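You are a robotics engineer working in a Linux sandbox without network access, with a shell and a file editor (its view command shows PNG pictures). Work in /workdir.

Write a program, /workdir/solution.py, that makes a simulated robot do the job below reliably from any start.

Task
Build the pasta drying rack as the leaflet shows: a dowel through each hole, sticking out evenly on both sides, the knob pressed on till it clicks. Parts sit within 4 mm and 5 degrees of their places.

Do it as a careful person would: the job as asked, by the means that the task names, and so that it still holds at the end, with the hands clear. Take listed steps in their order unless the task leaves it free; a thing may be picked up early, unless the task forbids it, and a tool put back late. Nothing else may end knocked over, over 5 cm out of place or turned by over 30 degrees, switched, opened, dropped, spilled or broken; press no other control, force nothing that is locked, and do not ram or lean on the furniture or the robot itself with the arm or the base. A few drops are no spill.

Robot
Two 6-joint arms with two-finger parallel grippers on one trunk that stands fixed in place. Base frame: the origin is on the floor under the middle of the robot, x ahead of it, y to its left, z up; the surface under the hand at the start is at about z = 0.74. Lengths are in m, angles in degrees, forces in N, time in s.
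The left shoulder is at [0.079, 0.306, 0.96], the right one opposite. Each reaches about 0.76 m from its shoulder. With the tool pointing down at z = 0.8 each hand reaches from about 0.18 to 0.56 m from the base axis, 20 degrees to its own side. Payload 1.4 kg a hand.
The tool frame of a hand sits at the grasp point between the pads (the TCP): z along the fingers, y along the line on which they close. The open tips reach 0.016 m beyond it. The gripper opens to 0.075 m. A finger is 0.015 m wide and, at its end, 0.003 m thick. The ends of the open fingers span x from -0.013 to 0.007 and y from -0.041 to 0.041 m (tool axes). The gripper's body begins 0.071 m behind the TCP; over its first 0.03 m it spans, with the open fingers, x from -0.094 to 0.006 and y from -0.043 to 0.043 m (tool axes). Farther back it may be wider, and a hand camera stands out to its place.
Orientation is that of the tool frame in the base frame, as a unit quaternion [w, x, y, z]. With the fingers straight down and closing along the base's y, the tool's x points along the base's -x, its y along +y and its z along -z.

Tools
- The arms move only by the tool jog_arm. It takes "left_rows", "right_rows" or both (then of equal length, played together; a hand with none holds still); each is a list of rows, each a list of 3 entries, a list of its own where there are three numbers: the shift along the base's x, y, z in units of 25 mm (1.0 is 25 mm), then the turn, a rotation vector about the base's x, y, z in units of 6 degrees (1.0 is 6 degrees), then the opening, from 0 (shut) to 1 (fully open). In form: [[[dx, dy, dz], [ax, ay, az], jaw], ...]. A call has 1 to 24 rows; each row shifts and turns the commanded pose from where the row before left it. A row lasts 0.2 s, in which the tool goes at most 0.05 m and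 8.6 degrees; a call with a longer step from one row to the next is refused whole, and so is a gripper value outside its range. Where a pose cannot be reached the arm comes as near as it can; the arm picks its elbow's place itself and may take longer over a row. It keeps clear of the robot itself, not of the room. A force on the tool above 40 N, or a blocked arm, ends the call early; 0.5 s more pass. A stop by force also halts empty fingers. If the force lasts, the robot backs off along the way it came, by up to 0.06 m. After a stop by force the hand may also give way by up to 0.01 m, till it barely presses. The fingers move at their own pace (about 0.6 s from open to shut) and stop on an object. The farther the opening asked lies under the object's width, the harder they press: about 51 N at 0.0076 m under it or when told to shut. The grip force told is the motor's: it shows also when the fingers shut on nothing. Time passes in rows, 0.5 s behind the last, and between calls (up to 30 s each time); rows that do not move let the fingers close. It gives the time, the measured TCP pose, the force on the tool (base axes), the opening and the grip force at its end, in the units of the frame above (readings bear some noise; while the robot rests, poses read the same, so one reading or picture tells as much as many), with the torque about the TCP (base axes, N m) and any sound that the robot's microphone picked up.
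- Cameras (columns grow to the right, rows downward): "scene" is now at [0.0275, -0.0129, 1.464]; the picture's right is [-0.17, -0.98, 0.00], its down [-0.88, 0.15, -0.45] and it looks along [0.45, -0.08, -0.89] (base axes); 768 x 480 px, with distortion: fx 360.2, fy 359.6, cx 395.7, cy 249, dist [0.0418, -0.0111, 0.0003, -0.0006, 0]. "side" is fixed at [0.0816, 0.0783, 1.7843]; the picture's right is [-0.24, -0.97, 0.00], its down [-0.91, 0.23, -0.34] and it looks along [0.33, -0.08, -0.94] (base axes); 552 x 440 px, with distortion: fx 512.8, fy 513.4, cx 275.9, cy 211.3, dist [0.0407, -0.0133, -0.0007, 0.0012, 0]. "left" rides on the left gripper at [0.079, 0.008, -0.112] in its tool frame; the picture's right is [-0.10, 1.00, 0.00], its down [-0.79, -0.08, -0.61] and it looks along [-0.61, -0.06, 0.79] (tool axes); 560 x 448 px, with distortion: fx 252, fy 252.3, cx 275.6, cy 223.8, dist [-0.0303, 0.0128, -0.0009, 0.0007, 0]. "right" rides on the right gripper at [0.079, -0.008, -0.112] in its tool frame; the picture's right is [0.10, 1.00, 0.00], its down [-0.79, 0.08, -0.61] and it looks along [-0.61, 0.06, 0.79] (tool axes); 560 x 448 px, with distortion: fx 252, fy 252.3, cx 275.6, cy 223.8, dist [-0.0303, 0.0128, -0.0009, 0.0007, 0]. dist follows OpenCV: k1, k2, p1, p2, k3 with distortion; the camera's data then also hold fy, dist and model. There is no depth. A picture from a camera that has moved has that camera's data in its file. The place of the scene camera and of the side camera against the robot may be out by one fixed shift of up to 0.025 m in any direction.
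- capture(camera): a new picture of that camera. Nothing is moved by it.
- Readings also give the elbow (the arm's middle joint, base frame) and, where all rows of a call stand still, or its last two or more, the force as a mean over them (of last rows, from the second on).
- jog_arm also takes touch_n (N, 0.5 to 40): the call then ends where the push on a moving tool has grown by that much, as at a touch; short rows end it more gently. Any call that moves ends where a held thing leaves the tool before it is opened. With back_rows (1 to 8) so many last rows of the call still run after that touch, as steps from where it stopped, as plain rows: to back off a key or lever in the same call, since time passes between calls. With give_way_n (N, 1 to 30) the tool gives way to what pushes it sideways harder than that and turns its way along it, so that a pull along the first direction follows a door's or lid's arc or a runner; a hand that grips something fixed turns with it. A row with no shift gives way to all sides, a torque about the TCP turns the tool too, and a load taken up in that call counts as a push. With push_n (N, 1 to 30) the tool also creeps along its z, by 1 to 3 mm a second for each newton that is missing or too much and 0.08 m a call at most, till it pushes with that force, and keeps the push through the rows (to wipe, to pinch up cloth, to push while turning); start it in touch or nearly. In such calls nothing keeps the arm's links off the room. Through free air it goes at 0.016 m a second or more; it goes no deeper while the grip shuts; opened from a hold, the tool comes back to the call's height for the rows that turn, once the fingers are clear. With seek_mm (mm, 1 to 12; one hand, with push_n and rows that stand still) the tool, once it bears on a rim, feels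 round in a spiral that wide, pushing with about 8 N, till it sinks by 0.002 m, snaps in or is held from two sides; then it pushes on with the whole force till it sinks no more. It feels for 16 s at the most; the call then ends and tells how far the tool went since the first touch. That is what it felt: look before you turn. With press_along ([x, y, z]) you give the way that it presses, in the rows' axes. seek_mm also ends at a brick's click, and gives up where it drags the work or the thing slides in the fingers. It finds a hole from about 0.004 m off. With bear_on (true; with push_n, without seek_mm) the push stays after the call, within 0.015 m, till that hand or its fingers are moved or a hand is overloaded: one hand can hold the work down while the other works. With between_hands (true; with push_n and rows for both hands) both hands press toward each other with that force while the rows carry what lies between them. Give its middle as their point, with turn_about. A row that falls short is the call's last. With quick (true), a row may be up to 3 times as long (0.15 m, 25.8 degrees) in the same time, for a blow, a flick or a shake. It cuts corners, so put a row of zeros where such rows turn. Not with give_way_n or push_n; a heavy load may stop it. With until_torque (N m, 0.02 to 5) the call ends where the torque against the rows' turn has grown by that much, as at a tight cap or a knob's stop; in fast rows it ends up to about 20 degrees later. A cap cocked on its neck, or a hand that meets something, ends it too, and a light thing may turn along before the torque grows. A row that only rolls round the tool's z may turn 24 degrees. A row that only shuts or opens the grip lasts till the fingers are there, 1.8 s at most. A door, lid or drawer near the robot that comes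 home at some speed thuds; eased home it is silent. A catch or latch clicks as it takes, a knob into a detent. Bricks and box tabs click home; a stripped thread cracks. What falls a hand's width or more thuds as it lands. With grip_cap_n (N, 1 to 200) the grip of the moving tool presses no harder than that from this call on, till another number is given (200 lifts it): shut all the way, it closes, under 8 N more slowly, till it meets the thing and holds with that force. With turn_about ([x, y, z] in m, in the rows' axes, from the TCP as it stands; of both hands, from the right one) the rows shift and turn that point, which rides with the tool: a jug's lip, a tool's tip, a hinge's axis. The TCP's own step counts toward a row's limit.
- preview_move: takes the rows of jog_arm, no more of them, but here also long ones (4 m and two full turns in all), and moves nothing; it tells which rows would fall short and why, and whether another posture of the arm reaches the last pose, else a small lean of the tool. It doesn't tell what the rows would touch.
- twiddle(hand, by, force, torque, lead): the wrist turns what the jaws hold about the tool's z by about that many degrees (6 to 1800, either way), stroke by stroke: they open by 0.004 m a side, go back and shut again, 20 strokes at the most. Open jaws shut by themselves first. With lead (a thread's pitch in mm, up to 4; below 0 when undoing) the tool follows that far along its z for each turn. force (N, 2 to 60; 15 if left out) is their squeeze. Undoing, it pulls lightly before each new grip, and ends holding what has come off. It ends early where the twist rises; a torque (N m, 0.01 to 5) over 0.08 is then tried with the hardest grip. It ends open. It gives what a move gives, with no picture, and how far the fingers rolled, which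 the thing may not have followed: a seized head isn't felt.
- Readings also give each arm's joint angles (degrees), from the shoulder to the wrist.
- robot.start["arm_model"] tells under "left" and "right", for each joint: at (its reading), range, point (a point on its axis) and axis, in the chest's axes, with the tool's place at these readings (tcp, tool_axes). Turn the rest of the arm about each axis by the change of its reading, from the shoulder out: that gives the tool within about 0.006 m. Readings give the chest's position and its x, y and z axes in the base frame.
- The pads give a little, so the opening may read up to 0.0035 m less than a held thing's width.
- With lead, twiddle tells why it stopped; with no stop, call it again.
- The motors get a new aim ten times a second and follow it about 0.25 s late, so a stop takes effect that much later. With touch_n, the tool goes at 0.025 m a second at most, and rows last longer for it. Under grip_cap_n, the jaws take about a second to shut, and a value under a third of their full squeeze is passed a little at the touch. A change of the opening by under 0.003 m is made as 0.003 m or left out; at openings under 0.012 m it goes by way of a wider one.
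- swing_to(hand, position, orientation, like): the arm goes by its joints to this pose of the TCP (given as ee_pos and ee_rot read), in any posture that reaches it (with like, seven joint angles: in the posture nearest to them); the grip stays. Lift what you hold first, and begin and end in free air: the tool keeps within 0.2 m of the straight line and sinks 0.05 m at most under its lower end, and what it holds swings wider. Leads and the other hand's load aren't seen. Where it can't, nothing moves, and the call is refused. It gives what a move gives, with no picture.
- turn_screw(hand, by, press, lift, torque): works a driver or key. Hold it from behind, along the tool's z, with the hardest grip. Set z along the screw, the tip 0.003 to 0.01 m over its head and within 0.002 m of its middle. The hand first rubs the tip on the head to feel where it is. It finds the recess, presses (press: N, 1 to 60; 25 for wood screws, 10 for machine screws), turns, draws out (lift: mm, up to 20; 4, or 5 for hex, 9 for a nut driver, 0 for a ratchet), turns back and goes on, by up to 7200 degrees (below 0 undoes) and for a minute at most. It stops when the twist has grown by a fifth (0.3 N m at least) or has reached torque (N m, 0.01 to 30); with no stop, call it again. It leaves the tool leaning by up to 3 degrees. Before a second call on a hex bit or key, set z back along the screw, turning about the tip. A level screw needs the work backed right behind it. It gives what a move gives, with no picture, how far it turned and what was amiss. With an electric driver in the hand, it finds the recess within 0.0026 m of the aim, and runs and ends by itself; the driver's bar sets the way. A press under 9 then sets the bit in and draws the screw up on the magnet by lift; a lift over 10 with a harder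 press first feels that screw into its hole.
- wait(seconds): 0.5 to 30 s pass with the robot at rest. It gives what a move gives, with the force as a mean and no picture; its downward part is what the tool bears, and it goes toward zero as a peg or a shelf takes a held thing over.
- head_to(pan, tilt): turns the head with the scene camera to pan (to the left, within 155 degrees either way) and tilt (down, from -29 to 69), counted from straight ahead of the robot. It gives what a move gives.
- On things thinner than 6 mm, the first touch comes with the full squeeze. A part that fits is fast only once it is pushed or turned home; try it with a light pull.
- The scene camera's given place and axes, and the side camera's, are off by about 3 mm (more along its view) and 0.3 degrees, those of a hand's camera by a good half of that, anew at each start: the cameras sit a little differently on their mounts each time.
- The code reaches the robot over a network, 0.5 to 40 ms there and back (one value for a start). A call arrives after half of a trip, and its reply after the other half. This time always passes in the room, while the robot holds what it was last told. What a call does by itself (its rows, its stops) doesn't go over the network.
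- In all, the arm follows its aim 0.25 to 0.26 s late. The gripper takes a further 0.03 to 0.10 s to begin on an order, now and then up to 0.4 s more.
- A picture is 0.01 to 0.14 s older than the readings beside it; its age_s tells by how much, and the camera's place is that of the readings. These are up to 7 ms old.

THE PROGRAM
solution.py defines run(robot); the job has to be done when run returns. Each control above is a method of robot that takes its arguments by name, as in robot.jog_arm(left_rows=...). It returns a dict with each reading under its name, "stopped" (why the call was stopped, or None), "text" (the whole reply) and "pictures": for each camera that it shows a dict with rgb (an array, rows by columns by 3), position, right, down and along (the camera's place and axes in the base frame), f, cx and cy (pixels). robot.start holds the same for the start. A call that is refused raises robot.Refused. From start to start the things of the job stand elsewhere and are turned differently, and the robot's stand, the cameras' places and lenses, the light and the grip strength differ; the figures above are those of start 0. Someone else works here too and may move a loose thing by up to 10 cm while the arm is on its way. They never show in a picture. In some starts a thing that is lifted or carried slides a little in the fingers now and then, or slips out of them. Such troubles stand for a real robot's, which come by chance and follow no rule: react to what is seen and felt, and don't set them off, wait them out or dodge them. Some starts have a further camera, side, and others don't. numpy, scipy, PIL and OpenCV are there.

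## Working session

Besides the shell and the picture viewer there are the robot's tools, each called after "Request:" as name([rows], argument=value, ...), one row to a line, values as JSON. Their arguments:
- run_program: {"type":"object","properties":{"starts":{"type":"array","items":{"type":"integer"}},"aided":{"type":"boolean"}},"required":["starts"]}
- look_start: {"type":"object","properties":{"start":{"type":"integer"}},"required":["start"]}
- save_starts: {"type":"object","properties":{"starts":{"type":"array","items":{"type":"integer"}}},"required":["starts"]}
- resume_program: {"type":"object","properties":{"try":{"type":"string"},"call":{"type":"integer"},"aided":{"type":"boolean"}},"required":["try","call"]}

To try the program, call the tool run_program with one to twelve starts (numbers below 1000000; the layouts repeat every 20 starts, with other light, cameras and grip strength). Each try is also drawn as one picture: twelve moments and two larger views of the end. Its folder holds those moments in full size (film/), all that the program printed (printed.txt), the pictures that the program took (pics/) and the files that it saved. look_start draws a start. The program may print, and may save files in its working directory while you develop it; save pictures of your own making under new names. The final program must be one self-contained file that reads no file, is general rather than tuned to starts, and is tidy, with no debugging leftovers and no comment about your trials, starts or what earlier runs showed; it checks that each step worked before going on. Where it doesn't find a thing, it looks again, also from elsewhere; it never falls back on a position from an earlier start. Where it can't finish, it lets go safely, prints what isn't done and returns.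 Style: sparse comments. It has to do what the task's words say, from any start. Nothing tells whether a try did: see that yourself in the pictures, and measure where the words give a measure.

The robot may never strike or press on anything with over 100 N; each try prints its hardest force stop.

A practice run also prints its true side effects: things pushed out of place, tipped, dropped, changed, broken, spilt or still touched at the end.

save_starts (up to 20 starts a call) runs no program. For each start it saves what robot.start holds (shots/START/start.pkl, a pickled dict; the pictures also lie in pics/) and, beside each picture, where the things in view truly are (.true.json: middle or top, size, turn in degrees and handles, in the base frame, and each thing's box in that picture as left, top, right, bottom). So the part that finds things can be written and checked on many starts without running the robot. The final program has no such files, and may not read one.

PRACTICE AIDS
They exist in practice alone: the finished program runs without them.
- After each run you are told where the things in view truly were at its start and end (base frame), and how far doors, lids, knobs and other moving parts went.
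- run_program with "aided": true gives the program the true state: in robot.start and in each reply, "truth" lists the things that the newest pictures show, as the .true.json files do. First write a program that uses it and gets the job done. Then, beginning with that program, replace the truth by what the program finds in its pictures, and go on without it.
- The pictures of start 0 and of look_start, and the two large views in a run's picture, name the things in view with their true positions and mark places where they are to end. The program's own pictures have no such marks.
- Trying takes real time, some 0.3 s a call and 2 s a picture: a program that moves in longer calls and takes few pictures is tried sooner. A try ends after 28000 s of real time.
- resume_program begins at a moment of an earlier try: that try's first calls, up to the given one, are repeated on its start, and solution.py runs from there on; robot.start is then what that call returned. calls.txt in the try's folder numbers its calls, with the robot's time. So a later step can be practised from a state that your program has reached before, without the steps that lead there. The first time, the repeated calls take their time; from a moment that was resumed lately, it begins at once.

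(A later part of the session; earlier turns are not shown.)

```bash
cd /workdir; wc -l src/*.py; cat src/a_kin.py src/b_vision.py
```

```text
  131 src/a_kin.py
  488 src/b_vision.py
   95 src/c_find.py
  292 src/d_arm.py
  195 src/e_rig.py
  575 src/f_job.py
 1776 total
"""Builds the pasta drying rack: one hand carries each part while the other hand's camera guides it in."""
from collections import namedtuple
from contextlib import contextmanager, suppress

import cv2
import numpy as np
from scipy.spatial.transform import Rotation

X, Y, Z = np.eye(3)
DOWN = np.diag([-1.0, 1.0, -1.0])
rad, deg, norm, inv = np.radians, np.degrees, np.linalg.norm, np.linalg.inv


# ---------------------------------------------------------------- poses and kinematics

def unit(v):
    return v / (norm(v, axis=-1, keepdims=True) + 1e-12)


def skew(v):
    return np.array([[0, -v[2], v[1]], [v[2], 0, -v[0]], [-v[1], v[0], 0]])


def rot(w):
    w = np.array(w, float)
    return Rotation.from_rotvec(w.reshape(-1, 3)).as_matrix().reshape(w.shape + (3,))


def rotvec(R):
    return Rotation.from_matrix(R.reshape(-1, 3, 3)).as_rotvec().reshape(R.shape[:-1])


def turn(axis, degrees):
    return rot(np.multiply.outer(rad(degrees), axis))


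def flip(R):
    return R.swapaxes(-1, -2)


def pose(R=None, p=(0, 0, 0)):
    R, p = np.eye(3) if R is None else R, np.asarray(p, float)
    T = np.zeros(np.broadcast_shapes(R.shape[:-2], p.shape[:-1]) + (4, 4))
    T[..., :3, :3], T[..., :3, 3], T[..., 3, 3] = R, p, 1
    return T


def shift(p):
    return pose(None, p)


def spin(axis, degrees):
    return pose(turn(axis, degrees))


def apply(T, P):
    P = np.asarray(P, float)
    if P.ndim == 1:
        return T[..., :3, :3] @ P + T[..., :3, 3]
    return P @ flip(T[..., :3, :3]) + T[..., None, :3, 3]


def frame(x, y, z, p):
    u, _, vt = np.linalg.svd(np.c_[x, y, z])
    return pose(u @ vt, p)


def nudge(T, d):
    """T shifted by d[:3] and turned about its own origin by d[3:], both in the parent's axes."""
    return pose(rot(d[..., 3:]) @ T[..., :3, :3], T[..., :3, 3] + d[..., :3])


def gap(A, B):
    """The nudge that takes B to A."""
    return np.concatenate([A[..., :3, 3] - B[..., :3, 3], rotvec(A[..., :3, :3] @ flip(B[..., :3, :3]))], -1)


def wrap(a):
    return (a + np.pi) % (2 * np.pi) - np.pi


class Chain:
    """Kinematics of one arm; its joints are numbered 0 to 5."""

    def __init__(self, model, chest):
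        j = [0, 1, 3, 4, 5, 6]
        self.q0, self.limits = rad(model['at'])[j], rad(model['range'])[j]
        self.points = np.array(model['point'])[j] + chest
        self.axes = unit(np.array(model['axis'])[j])
        self.tool = frame(*model['tool_axes'], np.array(model['tcp']) + chest)
        self.base, self.sign = self.points[0], np.sign(self.axes[0, 2])
        T, P, _ = self.forward(rad([0, 0, 90, 0, 90, 0]))
        self.shoulder = P[1] - self.base
        self.upper, self.fore = norm((P[2] - P[1])[::2]), norm((P[3] - P[2])[::2])
        self.crook = np.arctan2(*(P[3] - P[2])[::-2])
        self.link = P[4, 0] - P[3, 0]
        self.wrist = apply(inv(T), P[3] + self.link * X)

    def forward(self, q):
        """The tool's pose, and a point on each joint's axis with its direction."""
        T, P, A = shift(np.zeros(q.shape[:-1] + (3,))), [], []
        for j, (p, a) in enumerate(zip(self.points, self.axes)):
            P.append(apply(T, p))
            A.append(T[..., :3, :3] @ a)
            d, K = (q[..., j] - self.q0[j])[..., None, None], skew(a)
            R = np.eye(3) + np.sin(d) * K + (1 - np.cos(d)) * (K @ K)
            T = T @ pose(R, p - R @ p)
        return T @ self.tool, np.stack(P, -2), np.stack(A, -2)

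    def jacobian(self, q):
        T, P, A = self.forward(q)
        return flip(np.concatenate([np.cross(A, T[..., None, :3, 3] - P), A], -1))

    def inverse(self, T):
        x, y, z = np.moveaxis(apply(T, self.wrist) - self.base, -1, 0)
        yaw = np.arctan2(y, x)
        R = turn(Z, -deg(yaw)) @ T[..., :3, :3]
        pitch, lean = np.arctan2(-R[..., 2, 2], R[..., 0, 2]), np.arcsin(np.clip(R[..., 1, 2], -1, 1))
        rest = flip(turn(Y, deg(pitch)) @ turn(Z, deg(lean))) @ R
        r = np.hypot(x, y) - self.link * np.cos(pitch) - self.shoulder[0]
        h = z + self.link * np.sin(pitch) - self.shoulder[2]
        bend = np.arccos(np.clip((r * r + h * h - self.upper ** 2 - self.fore ** 2) / (2 * self.upper * self.fore), -1, 1))
        q1 = np.arctan2(r, h) - np.arctan2(self.fore * np.sin(bend), self.upper + self.fore * np.cos(bend))
        q2 = bend + self.crook
        return np.stack([self.sign * yaw, q1, q2, wrap(pitch - q1 - q2 + np.pi / 2), np.pi / 2 - self.sign * lean,
                         self.sign * np.arctan2(rest[..., 1, 0], -rest[..., 2, 0])], -1)

    def margin(self, q):
        """Degrees to the nearest joint limit, straight elbow or folded wrist."""
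        m = np.minimum(q - self.limits[:, 0], self.limits[:, 1] - q).min(-1)
        return deg(np.minimum(m, np.minimum(q[..., 2] - self.crook - rad(20), rad(75) - abs(q[..., 4] - np.pi / 2))))


# ---------------------------------------------------------------- parts and their edges

TABLE = 0.74
FOOT_HALF, FOOT_HEIGHT, MORTISE_HALF = (0.085, 0.065), 0.03, (0.0145, 0.0095)
POST_HALF, TENON, TENON_HALF, POST_TOP, PIN = 0.014, 0.022, 0.009, 0.272, 0.010
HOLES, HOLE_RADIUS = 0.084 + 0.024 * np.arange(8), 0.0054
DOWEL_HALF, DOWEL_RADIUS, KNOB_RADIUS = 0.14, 0.005, 0.016
KNOB_PROFILE = np.array([[8.9, 13.2, 14.9, 15.7, 14.6, 10.2, 4], [-16, -7, -3, 2, 8, 14, 17]]) / 1000  # radii, heights
WOOD, PALE, RED, DARK, LIGHT = range(5)


def edge_rows(P, T, N1, N2, colour, depth, weight):
    """One row per sample: point, tangent, the normals of both faces, colour, breadth of the faces, weight."""
    n = len(P)
    return np.hstack([np.broadcast_to(v, (n, 3)) for v in (P, T, N1, N2)] + [np.tile([colour, depth, weight], (n, 1))])


def line(a, b, N1, N2, colour, depth, step, weight=1.0):
    a, b = np.asarray(a, float), np.asarray(b, float)
    n = max(3, int(norm(b - a) / step))
    s = np.linspace(0.002, norm(b - a) - 0.002, n)[:, None]
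    return edge_rows(a + unit(b - a) * s, unit(b - a), N1, N2, colour, depth, weight)


def ring(centre, normal, radius, colour, depth, inward=False, n=16):
    u = unit(np.cross(normal, X if abs(normal[0]) < 0.8 else Y))
    a = np.arange(n)[:, None] * 2 * np.pi / n
    out = np.cos(a) * u + np.sin(a) * np.cross(normal, u)
    return edge_rows(centre + radius * out, np.cross(normal, out), normal, -out if inward else out, colour, depth, 1.0)


def box_edges(lo, hi, step):
    rows, size = [], hi - lo
    for k in range(3):
        i, j = (k + 1) % 3, (k + 2) % 3
        for si in (-1, 1):
            for sj in (-1, 1):
                a = np.where(si * np.eye(3)[i] + sj * np.eye(3)[j] > 0, hi, lo)
                rows.append(line(a, a + size[k] * np.eye(3)[k], si * np.eye(3)[i], sj * np.eye(3)[j],
                                 WOOD, min(size[i], size[j]), step if size[k] > 0.05 else 0.004))
    return np.vstack(rows)


class Shape:
    """Fixed edges, boxes (lo, hi), rods (a, b, radius) and knobs (centre, radius); long parts have a spine."""

    def __init__(self, rims=(), cuts=(), boxes=(), rods=(), balls=(), spine=None):
        self.rims, self.cuts, self.boxes, self.rods, self.balls, self.spine = rims, cuts, boxes, rods, balls, spine
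        self.swell = 1.0 if rods else 0.5 if balls else 0.2
        self.solids = ([(lo, hi, 0.0) for lo, hi in boxes] + list(rods) + [(c, c, r) for c, r in balls])
        beads = []
        for lo, hi, r in self.solids:
            r, inset = r or 0.7 * min(hi - lo), 0 if r else min(hi - lo) / 2
            grid = [np.linspace(a + inset, b - inset, int((b - a - 2 * inset) / 0.024 + 1.9)) for a, b in zip(lo, hi)]
            beads += [[*p, r] for p in np.stack(np.meshgrid(*grid), -1).reshape(-1, 3)]
        self.beads = np.array(beads)

    def edges(self, eye, focal):
        """The samples that face the eye; columns 6 to 8 then point away from the material."""
        out = []
        for rows, cut in [(r, False) for r in self.rims] + [(r, True) for r in self.cuts]:
            v = eye - rows[:, :3]
            c1, c2 = (unit(v) * rows[:, 6:9]).sum(1), (unit(v) * rows[:, 9:12]).sum(1)
            rows, scale = rows.copy(), rows[:, 13] * focal / norm(v, axis=1)
            if cut:
                seen = c1 * scale > 2.0
                rows[:, 6:9] = rows[:, 9:12]
            else:
                front, back = np.maximum(c1, c2) * scale, np.minimum(c1, c2) * scale
                seen = (front > 2.0) & ((back < 0.3) | (back > 3.0) & (rows[:, 12] == WOOD))
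                rows[:, 14] *= np.where(back > 3.0, 0.6, np.where(np.minimum(abs(c1), abs(c2)) * scale < 3.5, 0.5, 1))
                rows[:, 6:9] += rows[:, 9:12]
            out.append(rows[seen])
        for a, b, radius in self.rods:
            side = unit(np.cross(b - a, eye - a))
            off = np.cross(unit(b - a), np.cross(eye - a, unit(b - a)))
            k = min(radius / norm(off), 0.9)
            for s in (-1, 1):
                n = s * side * np.sqrt(1 - k * k) + k * unit(off)
                out.append(line(a + radius * n, b + radius * n, n, n, PALE, 2 * radius, 0.005))
        for centre, radius in self.balls:
            k = radius / norm(eye - centre)
            rows = ring(centre, unit(eye - centre), radius, RED, radius, n=56)
            n = rows[:, 9:12] * np.sqrt(1 - k * k) + k * rows[:, 6:9]
            r, z = KNOB_PROFILE[:, np.argmax(np.c_[norm(n[:, :2], axis=1), n[:, 2]] @ KNOB_PROFILE, 1)]
            rows[:, :3], rows[:, 6:9] = np.c_[unit(n[:, :2]) * r[:, None], z], n
            out.append(rows[z > -radius])
        return np.vstack(out)

    def hides(self, eye, P, margin):
        d, hidden = P - eye, np.zeros(len(P), bool)
        for lo, hi in self.boxes:
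            t = (np.array([lo - margin, hi + margin])[:, None] - eye) / np.where(abs(d) < 1e-9, 1e-9, d)
            enter, leave = t.min(0).max(1), t.max(0).min(1)
            hidden |= (enter < leave) & (enter < 1) & (leave > 0)
        for a, b, radius in list(self.rods) + [(c, c + 1e-6 * X, r) for c, r in self.balls]:
            e, w = b - a, eye - a
            dd, de = (d * d).sum(1), d @ e
            s = np.clip((dd * (w @ e) - de * (d @ w)) / (dd * (e @ e) - de * de + 1e-18), 0, 1)
            t = np.clip((s * de - d @ w) / dd, 0, 1)
            hidden |= norm(w + t[:, None] * d - s[:, None] * e, axis=1) < radius + margin
        return hidden


def hole_axis(k):
    return Y if k % 2 == 0 else X


def make_shapes():
    lo, hi = np.array([-FOOT_HALF[0], -FOOT_HALF[1], 0]), np.array([*FOOT_HALF, FOOT_HEIGHT])
    rim = box_edges(lo, hi, 0.008)
    rim[rim[:, 2] < 0.001, 14] = 0.4
    a, b, top = MORTISE_HALF[0] * X, MORTISE_HALF[1] * Y, FOOT_HEIGHT * Z
    cuts = [line(top + s * u - v, top + s * u + v, Z, -s * unit(u), WOOD, 0.018, 0.0025)
            for u, v in ((a, b), (b, a)) for s in (-1, 1)]
    foot = Shape([rim], [np.vstack(cuts)], [(lo, hi)])
    body = np.array([-POST_HALF, -POST_HALF, TENON]), np.array([POST_HALF, POST_HALF, POST_TOP])
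    tenon = np.array([-TENON_HALF, -POST_HALF, 0]), np.array([TENON_HALF, POST_HALF, TENON])
    rim, low = box_edges(*body, 0.005), box_edges(*tenon, 0.004)
    rim = rim[(rim[:, 2] > TENON + 0.001) | (abs(rim[:, 0]) > POST_HALF - 0.001)]
    cuts = [ring(z * Z + s * POST_HALF * hole_axis(k), s * hole_axis(k), HOLE_RADIUS, WOOD, 0.009, True)
            for k, z in enumerate(HOLES) for s in (-1, 1)]
    post = Shape([rim, low[low[:, 2] < TENON - 0.001]], [np.vstack(cuts)], [body, tenon],
                 spine=(Z, 0, POST_TOP, POST_HALF, WOOD))
    ends = [ring(s * DOWEL_HALF * X, s * X, DOWEL_RADIUS - 0.0003, PALE, 0.03) for s in (-1, 1)]
    dowel = Shape(ends, rods=[(-DOWEL_HALF * X, DOWEL_HALF * X, DOWEL_RADIUS)],
                  spine=(X, -DOWEL_HALF, DOWEL_HALF, DOWEL_RADIUS, PALE))
    base = ring(-KNOB_RADIUS * Z, -Z, KNOB_PROFILE[0, 0], RED, 0.02, n=28)
    return foot, post, dowel, Shape([base], balls=[(0.0015 * Z, KNOB_RADIUS - 0.0005)])


FOOT, POST, DOWEL, KNOB = make_shapes()


# ---------------------------------------------------------------- fitting poses to pictures

def spread(mm, degrees, R=None):
    """Covariance of a nudge from its deviations along the columns of R."""
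    C = np.diag(np.r_[np.ones(3) * mm / 1000, np.ones(3) * rad(degrees)] ** 2 + 1e-12)
    B = np.kron(np.eye(2), np.eye(3) if R is None else R)
    return B @ C @ B.T


def ramp(v, lo, hi):
    return np.clip((v - lo) / (hi - lo), 0, 1)


def camera_pose(pic):
    return frame(pic['right'], pic['down'], pic['along'], pic['position'])


def sight(eye, P, beads):
    """By how much the lines from the eye to the points miss the spheres."""
    eye = eye[..., None, :]
    d, c = P - eye, beads[..., :3] - eye
    along, length = d @ flip(c), (d * d).sum(-1)[..., None]
    t = np.clip(along / length, 0, 1)
    miss = np.sqrt(np.maximum((c * c).sum(-1)[..., None, :] - 2 * t * along + t * t * length, 0))
    return (miss - beads[..., None, :, 3]).min(-1)


class Body:
    """A pose in its parent's frame."""

    def __init__(self, T, parent=None, shape=None):
        self.T, self.parent, self.shape, self.basis = T, parent, shape, np.eye(6)

    @property
    def world(self):
        return self.T if self.parent is None else self.parent.world @ self.T

    @property
    def place(self):
        return self.world[:3, 3]

    def rides_on(self, other):
        return self.parent is not None and (self.parent is other or self.parent.rides_on(other))

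    def step(self, d):
        self.T = nudge(self.T, d)


class Flange(Body):
    """The end of an arm; what is unknown about it are the offsets of the joints' readings."""

    def __init__(self, chain):
        super().__init__(np.eye(4))
        self.chain, self.q, self.offsets = chain, chain.q0, np.zeros(6)

    def step(self, d):
        self.offsets = self.offsets + d
        self.T, self.basis = self.chain.forward(self.q + self.offsets)[0], self.chain.jacobian(self.q + self.offsets)


class View:
    """A picture, its colour classes and the body that stands for its camera."""

    def __init__(self, pic, eye, beads, gain=1.0):
        self.eye, self.beads = eye, beads
        self.f, self.c = np.array([pic['f'], pic.get('fy', pic['f'])]), np.array([pic['cx'], pic['cy']])
        self.dist = np.array(pic.get('dist', np.zeros(5)), float)
        self.rgb = cv2.GaussianBlur((np.asarray(pic['rgb'])[..., :3] * gain).astype(np.float32), (0, 0), 0.7)
        self.size = np.array(self.rgb.shape[1::-1])
        log = np.log(self.rgb + 4)
        a, b = log[..., 0] - log[..., 1], log[..., 1] - log[..., 2]
        warm, top = a - 0.45 * b, self.rgb.max(2)
        red = ramp(a - 1.2 * b, 0.22, 0.38)
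        wood = ramp(warm, 0.07, 0.14) * (1 - ramp(a - 1.2 * b, 0.3, 0.45))
        pale = ramp(b, 0.12, 0.2) * (1 - ramp(warm, 0.07, 0.14)) * ramp(top, 45, 70) * ramp(a, -0.04, -0.01)
        dark = (1 - ramp(top, 95, 120)) * (1 - ramp(a + b, 0.22, 0.32))
        light = ramp(top, 90, 120) * (1 - ramp(abs(a - 0.02) + abs(b - 0.07), 0.11, 0.19))
        self.log, self.kinds = log, np.dstack([wood, pale, red, dark, light]).astype(np.float32)
        self.found = {}

    def project(self, P):
        C = apply(inv(self.eye.world), P)
        z = np.maximum(C[..., 2], 1e-3)
        x, y = C[..., 0] / z, C[..., 1] / z
        k1, k2, p1, p2, k3 = self.dist
        r2 = np.minimum(x * x + y * y, 2.5)
        s = 1 + r2 * (k1 + r2 * (k2 + r2 * k3))
        return np.stack([x * s + 2 * p1 * x * y + p2 * (r2 + 2 * x * x),
                         y * s + p1 * (r2 + 2 * y * y) + 2 * p2 * x * y], -1) * self.f + self.c

    def rays(self, uv):
        K = np.array([[self.f[0], 0, self.c[0]], [0, self.f[1], self.c[1]], [0, 0, 1]])
        n = cv2.undistortPoints(np.array(uv, float).reshape(-1, 1, 2), K, self.dist)[:, 0]
        return unit(np.c_[n, np.ones(len(n))] @ self.eye.world[:3, :3].T)

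    def sees(self, P):
        return sight(self.eye.place, P, self.beads) > -0.004

    def blocked(self, P, other, behind=False):
        """Whether the other body hides the points, or, if asked, stands behind them in the picture."""
        eye, back = self.eye.place, inv(other.world)
        margin = 0.0008 + 1.2 * norm(other.place - eye) / self.f[0]
        return other.shape.hides(apply(back, eye), apply(back, P + 3 * behind * (P - eye)), margin)

    def within(self, uv, border=0):
        return ((uv >= border) & (uv <= self.size - 1 - border)).all(-1)

    @staticmethod
    def sample(image, uv, mode=cv2.INTER_LINEAR):
        return cv2.remap(image, uv.astype(np.float32), None, mode, borderMode=cv2.BORDER_REPLICATE)


class Outline:
    """The edge samples of one body that a view should show."""

    def __init__(self, view, body, others, border=4):
        self.view, self.body = view, body
        eye, T = view.eye.world[:3, 3], body.world
        rows = body.shape.edges(apply(inv(T), eye), view.f[0])
        P = apply(T, rows[:, :3])
        keep = view.within(view.project(P), border) & ((P - eye) @ view.eye.world[:3, 2] > 0.03) & (P[:, 2] > TABLE - 0.02)
        rows, P = rows[keep], P[keep]
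        keep = view.sees(P) & ~body.shape.hides(apply(inv(T), eye), rows[:, :3], -0.0012)
        for other in others:
            if other is not body:
                keep &= ~view.blocked(P, other, other.shape is body.shape)
        rows, P = rows[keep], P[keep]
        self.points, self.colour, self.weight = rows[:, :3], rows[:, 12].astype(int), rows[:, 14]
        self.uv = view.project(P)
        along = unit(view.project(P + 1e-4 * rows[:, 3:6] @ T[:3, :3].T) - self.uv)
        out = view.project(P + 1e-4 * rows[:, 6:9] @ T[:3, :3].T) - self.uv
        n = along[:, ::-1] * [1, -1]
        self.normal = n * np.where((n * out).sum(1) < 0, -1, 1)[:, None]
        self.depth = rows[:, 13] * view.f[0] / norm(P - eye, axis=1)

    def derive(self):
        """Pixels of the samples, and their derivatives by a nudge of the body."""
        T = self.body.world
        P = apply(T, self.points)
        uv = self.view.project(P)
        D = np.stack([self.view.project(P + 1e-5 * e) - uv for e in (X, Y, Z)], -1) / 1e-5
        return uv, np.concatenate([D, np.cross((P - T[:3, 3])[:, None], D)], 2)

    def measure(self, reach):
        """Seek each sample's edge along its normal, as far as its reach."""
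        view, rows, self.reach = self.view, np.arange(len(self.uv)), reach
        s = np.arange(-np.ceil(reach.max()) - 3, np.ceil(reach.max()) + 3.01, 0.5)
        at = self.uv[:, None] + self.normal[:, None] * s[:, None]
        rgb, kinds = view.sample(view.rgb, at, cv2.INTER_CUBIC), view.sample(view.kinds, at)
        light = 255 * (np.maximum(rgb, 0) / 255) ** 1.5
        slope = norm(light[:, 5:-3] - light[:, 3:-5], axis=2)
        step = norm(np.log(np.maximum(rgb[:, 6:-2], 0) + 12) - np.log(np.maximum(rgb[:, 2:-6], 0) + 12), axis=2)
        own = kinds[rows, :, self.colour]
        inside = np.maximum(own[:, :-8], own[:, 1:-7])
        s = s[4:-4]
        peak = np.zeros(slope.shape, bool)
        peak[:, 1:-1] = (slope[:, 1:-1] >= slope[:, :-2]) & (slope[:, 1:-1] > slope[:, 2:])
        peak &= abs(s) <= reach[:, None] + 0.5
        k = np.argmax(peak * np.sqrt(np.minimum(step, 0.6)) * inside * np.exp(-0.5 * (s / reach[:, None]) ** 2), 1)
        k = np.clip(k, 1, len(s) - 2)
        a, b, c = (slope[rows, k + d] for d in (-1, 0, 1))
        offset = s[k] + 0.25 * np.clip((a - c) / (a - 2 * b + c - 1e-9), -2, 2)
        self.seen = self.uv + self.normal * offset[:, None]
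        self.good = peak[rows, k] & (inside[rows, k] > 0.4) & (step[rows, k] > 0.07)
        self.trust = self.weight * self.good * ramp(step[rows, k], 0.03, 0.2)
        self.polarity = np.clip((rgb[rows, k + 8] - rgb[rows, k]).mean(1) / 100, -1, 1)
        self.covered = kinds[:, len(s) // 2, DARK] > 0.5
        self.covered &= ~self.good

    def equations(self):
        """Normal equations for a nudge of the body. Blur and shading shift and widen an outline as a whole."""
        uv, J = self.derive()
        A = np.c_[np.einsum('ij,ijk->ik', self.normal, J), self.polarity, self.normal, np.ones(len(uv))]
        miss = ((self.seen - uv) * self.normal).sum(1)
        w = (self.trust / 0.45) ** 2 / (1 + (miss / (0.3 * self.reach)) ** 2) ** 1.5
        H, g = A.T @ (A * w[:, None]), A.T @ (w * miss)
        K = inv(H[6:, 6:] + np.diag(np.array([0.2, 0.12, 0.12, self.body.shape.swell]) ** -2))
        self.hit = self.good & (abs(miss - A[:, 6:] @ K @ g[6:]) < 0.9)
        return H[:6, :6] - H[:6, 6:] @ K @ H[6:, :6], g[:6] - H[:6, 6:] @ K @ g[6:]


class Belief:
    """One Gaussian over the errors of all bodies, arms and cameras: an iterated Kalman filter on picture edges."""

    def __init__(self):
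        self.slots, self.C = {}, np.zeros((0, 0))

    def forget(self, body, cov):
        if body not in self.slots:
            self.slots[body] = slice(len(self.C), len(self.C) + 6)
            self.C = np.pad(self.C, (0, 6))
        self.fade(body, 0.0, cov)
        return body

    def fade(self, body, keep, cov):
        s = self.slots[body]
        self.C[s] *= keep
        self.C[:, s] *= keep
        self.C[s, s] += cov

    def loosen(self, body, cov):
        self.fade(body, 1.0, cov)

    def jacobian(self, body, at):
        J = np.zeros((6, len(self.C)))
        while body is not None:
            if body in self.slots:
                B = np.kron(np.eye(2), body.parent.world[:3, :3] if body.parent else np.eye(3))
                B[:3, 3:] = -skew(at - body.place) @ B[3:, 3:]
                J[:, self.slots[body]] = B @ body.basis
            body = body.parent
        return J

    def between(self, body, other):
        return self.jacobian(body, body.place) - self.jacobian(other, body.place)

    def doubt(self, body, other, at):
        J = (self.jacobian(body, at) - self.jacobian(other, at))[:3]
        return np.sqrt(np.linalg.eigvalsh(J @ self.C @ J.T)[-1])

    def tie(self, body, eye):
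        """The body's place was read off this camera's picture, so it shares the camera's error."""
        J, ray, F = self.jacobian(eye, body.place), body.place - eye.place, np.eye(len(self.C))
        F[self.slots[body]][:2] += J[:2] - np.outer(ray[:2] / ray[2], J[2])
        self.C = F @ self.C @ F.T

    def attach(self, body, parent):
        T, P = body.world, parent.world if parent else np.eye(4)
        F = np.eye(len(self.C))
        F[self.slots[body]] = np.kron(np.eye(2), P[:3, :3].T) @ self.between(body, parent)
        self.C, body.parent, body.T = F @ self.C @ F.T, parent, inv(P) @ T

    def step(self, d):
        for body, s in self.slots.items():
            body.step(d[s])

    def save(self):
        return self.C.copy(), [(b, dict(vars(b))) for b in self.slots]

    def restore(self, saved):
        self.C = saved[0].copy()
        for body, values in saved[1]:
            vars(body).update(values)

    @contextmanager
    def supposing(self):
        saved = self.save()
        try:
            yield
        finally:
            self.restore(saved)

    def root(self):
        size, V = np.linalg.eigh(self.C)
        return V * np.sqrt(np.maximum(size, 0))

    def search(self, view, bodies, others, L, rounds=6, count=700):
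        """Coarse alignment: draw errors from the prior and give the draw that fits the picture best."""
        rng = np.random.default_rng(0)
        outlines = [o for o in (Outline(view, b, others, -15) for b in bodies) if len(o.uv)]
        if not outlines:
            return np.zeros(len(L))
        pick = rng.permutation(sum(len(o.uv) for o in outlines))[:260]
        J = np.concatenate([o.derive()[1] @ (self.between(o.body, view.eye) @ L) for o in outlines])[pick]
        uv, normal, colour, depth, weight = (np.concatenate([getattr(o, k) for o in outlines])[pick]
                                             for k in ('uv', 'normal', 'colour', 'depth', 'weight'))
        _, size, V = np.linalg.svd(np.einsum('ij,ijk->ik', normal, J) / np.sqrt(len(uv)), full_matrices=False)
        V, size = V[size > 0.15], size[size > 0.15]
        if not len(size) or size[0] < 1.0:
            return np.zeros(len(L))
        J = (J @ V.T).astype(np.float32)
        seeds, width = np.zeros((1, len(size))), np.full(len(size), 1.3)
        for tolerance in np.geomspace(np.clip(size[0] * 0.7, 2.0, 8.0), 1.5, rounds):
            z = np.vstack([seeds, seeds[rng.integers(len(seeds), size=count)] + rng.normal(size=(count, len(size))) * width])
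            at = uv + (z.astype(np.float32) @ J.reshape(-1, len(size)).T).reshape(len(z), -1, 2)
            inner = at - normal * np.minimum(tolerance, depth / 2)[:, None]
            outer = at + normal * np.minimum(tolerance, np.maximum(depth / 2, 2.5))[:, None]
            kinds = view.sample(view.kinds, inner)
            contrast = norm(view.sample(view.log, inner) - view.sample(view.log, outer), axis=2)
            match = np.take_along_axis(kinds, colour[None, :, None], 2)[..., 0] * ramp(contrast, 0.05, 0.4)
            match = np.where(view.within(at), np.maximum(match, 0.35 * kinds[..., DARK]), 0.35)
            score = match @ weight / weight.sum() - 0.004 * (z * z).sum(1)
            seeds = z[np.argsort(-score)[:12]]
            width = np.minimum(width, np.maximum(0.8 * tolerance / size, 0.05))
        return V.T @ seeds[0]

    def fit(self, views, bodies, others, reaches=(4, 3, 2, 1.5, 1.5)):
        """Take in what the views show of the bodies; the others only hide them."""
        L, others = self.root(), list(bodies) + [b for b in others if b not in bodies]
        n, z, free = len(L), np.zeros(len(L)), np.eye(len(L))
        for view in views:
            d = free @ self.search(view, bodies, others, L @ free)
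            self.step(L @ d)
            z += d
            H = np.linalg.inv(free @ free.T)
            for o in (Outline(view, b, others) for b in bodies):
                A = np.einsum('ij,ijk->ik', o.normal, o.derive()[1]) @ self.between(o.body, view.eye) @ L
                H += A.T @ A / (0.1 * len(A) + 1)
            free = np.linalg.cholesky(np.linalg.inv(H))
        doubt = free @ free.T
        for reach in reaches:
            outlines = [o for o in (Outline(v, b, others) for v in views for b in bodies) if len(o.uv) > 3]
            for v in views:
                v.found = {}
            for o in outlines:
                A = np.einsum('ij,ijk->ik', o.normal, o.derive()[1]) @ self.between(o.body, o.view.eye) @ L
                o.measure(np.clip(3 * np.sqrt(((A @ doubt) * A).sum(1)), reach, 10))
                o.view.found[o.body] = o
            for _ in range(2):
                H, g = np.eye(n), -z
                for o in outlines:
                    info, pull = o.equations()
                    B = self.between(o.body, o.view.eye) @ L
                    H, g = H + B.T @ info @ B, g + B.T @ pull
                d = np.linalg.solve(H, g)
                self.step(L @ d)
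                z += d
            doubt = inv(H)
        self.C = L @ doubt @ L.T
        return z @ z


def support(views, body):
    """How many of a body's samples lie on edges of the pictures, and how many are in sight."""
    outlines = [v.found[body] for v in views if body in v.found]
    return sum(o.weight @ o.hit for o in outlines), sum(o.weight @ ~o.covered for o in outlines)


def overshoot(views, body, others):
    """How far a long body has slid along itself, which its long edges don't tell, by the run of its colour."""
    axis, start, end, radius, colour = body.shape.spine
    s, shifts = np.arange(start - 0.08, end + 0.08, 0.001), np.arange(-60, 61)[:, None] / 1000
    P, axis, score = apply(body.world, np.outer(s, axis)), body.world[:3, :3] @ axis, np.zeros(len(shifts))
    for view in views:
        ray = P - view.eye.place
        outer = 1.4 * radius + 2 * norm(ray, axis=1)[:, None] / view.f[0]
        across = outer * [-1, 0, 0, 0, 1] + radius * np.array([0, -0.5, 0, 0.5, 0])
        uv = view.project(P[:, None] + unit(np.cross(ray, axis))[:, None] * across[..., None])
        kinds, log = view.sample(view.kinds, uv), view.sample(view.log, uv)
        bar = ramp(norm(log[:, ::4] - log[:, 1:4].mean(1)[:, None], axis=2).min(1), 0.06, 0.2)
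        evidence = (kinds[:, 1:4, colour].mean(1) + bar - 1) * (1 - kinds[:, 1:4, DARK].max(1))
        evidence *= view.within(uv, 2).all(1) & (ray @ view.eye.world[:3, 2] > 0.03) & view.sees(P)
        for other in others:
            if other is not body:
                alike = other.shape is body.shape or colour == WOOD and other.shape is FOOT
                evidence *= ~view.blocked(P, other, alike)
        pixels = np.minimum(norm(np.gradient(uv[:, 2], axis=0), axis=1), 1.2)
        cap = 0.7 * radius * abs(ray @ axis) / norm(np.cross(ray, axis), axis=1)
        score += ((s > start + shifts - cap) & (s < end + shifts + cap)) @ (evidence * pixels)
    if score[len(shifts) // 2] > score.max() - 2.5:
        return 0.0
    return min(shifts[score > score.max() - 1, 0], key=abs)
```

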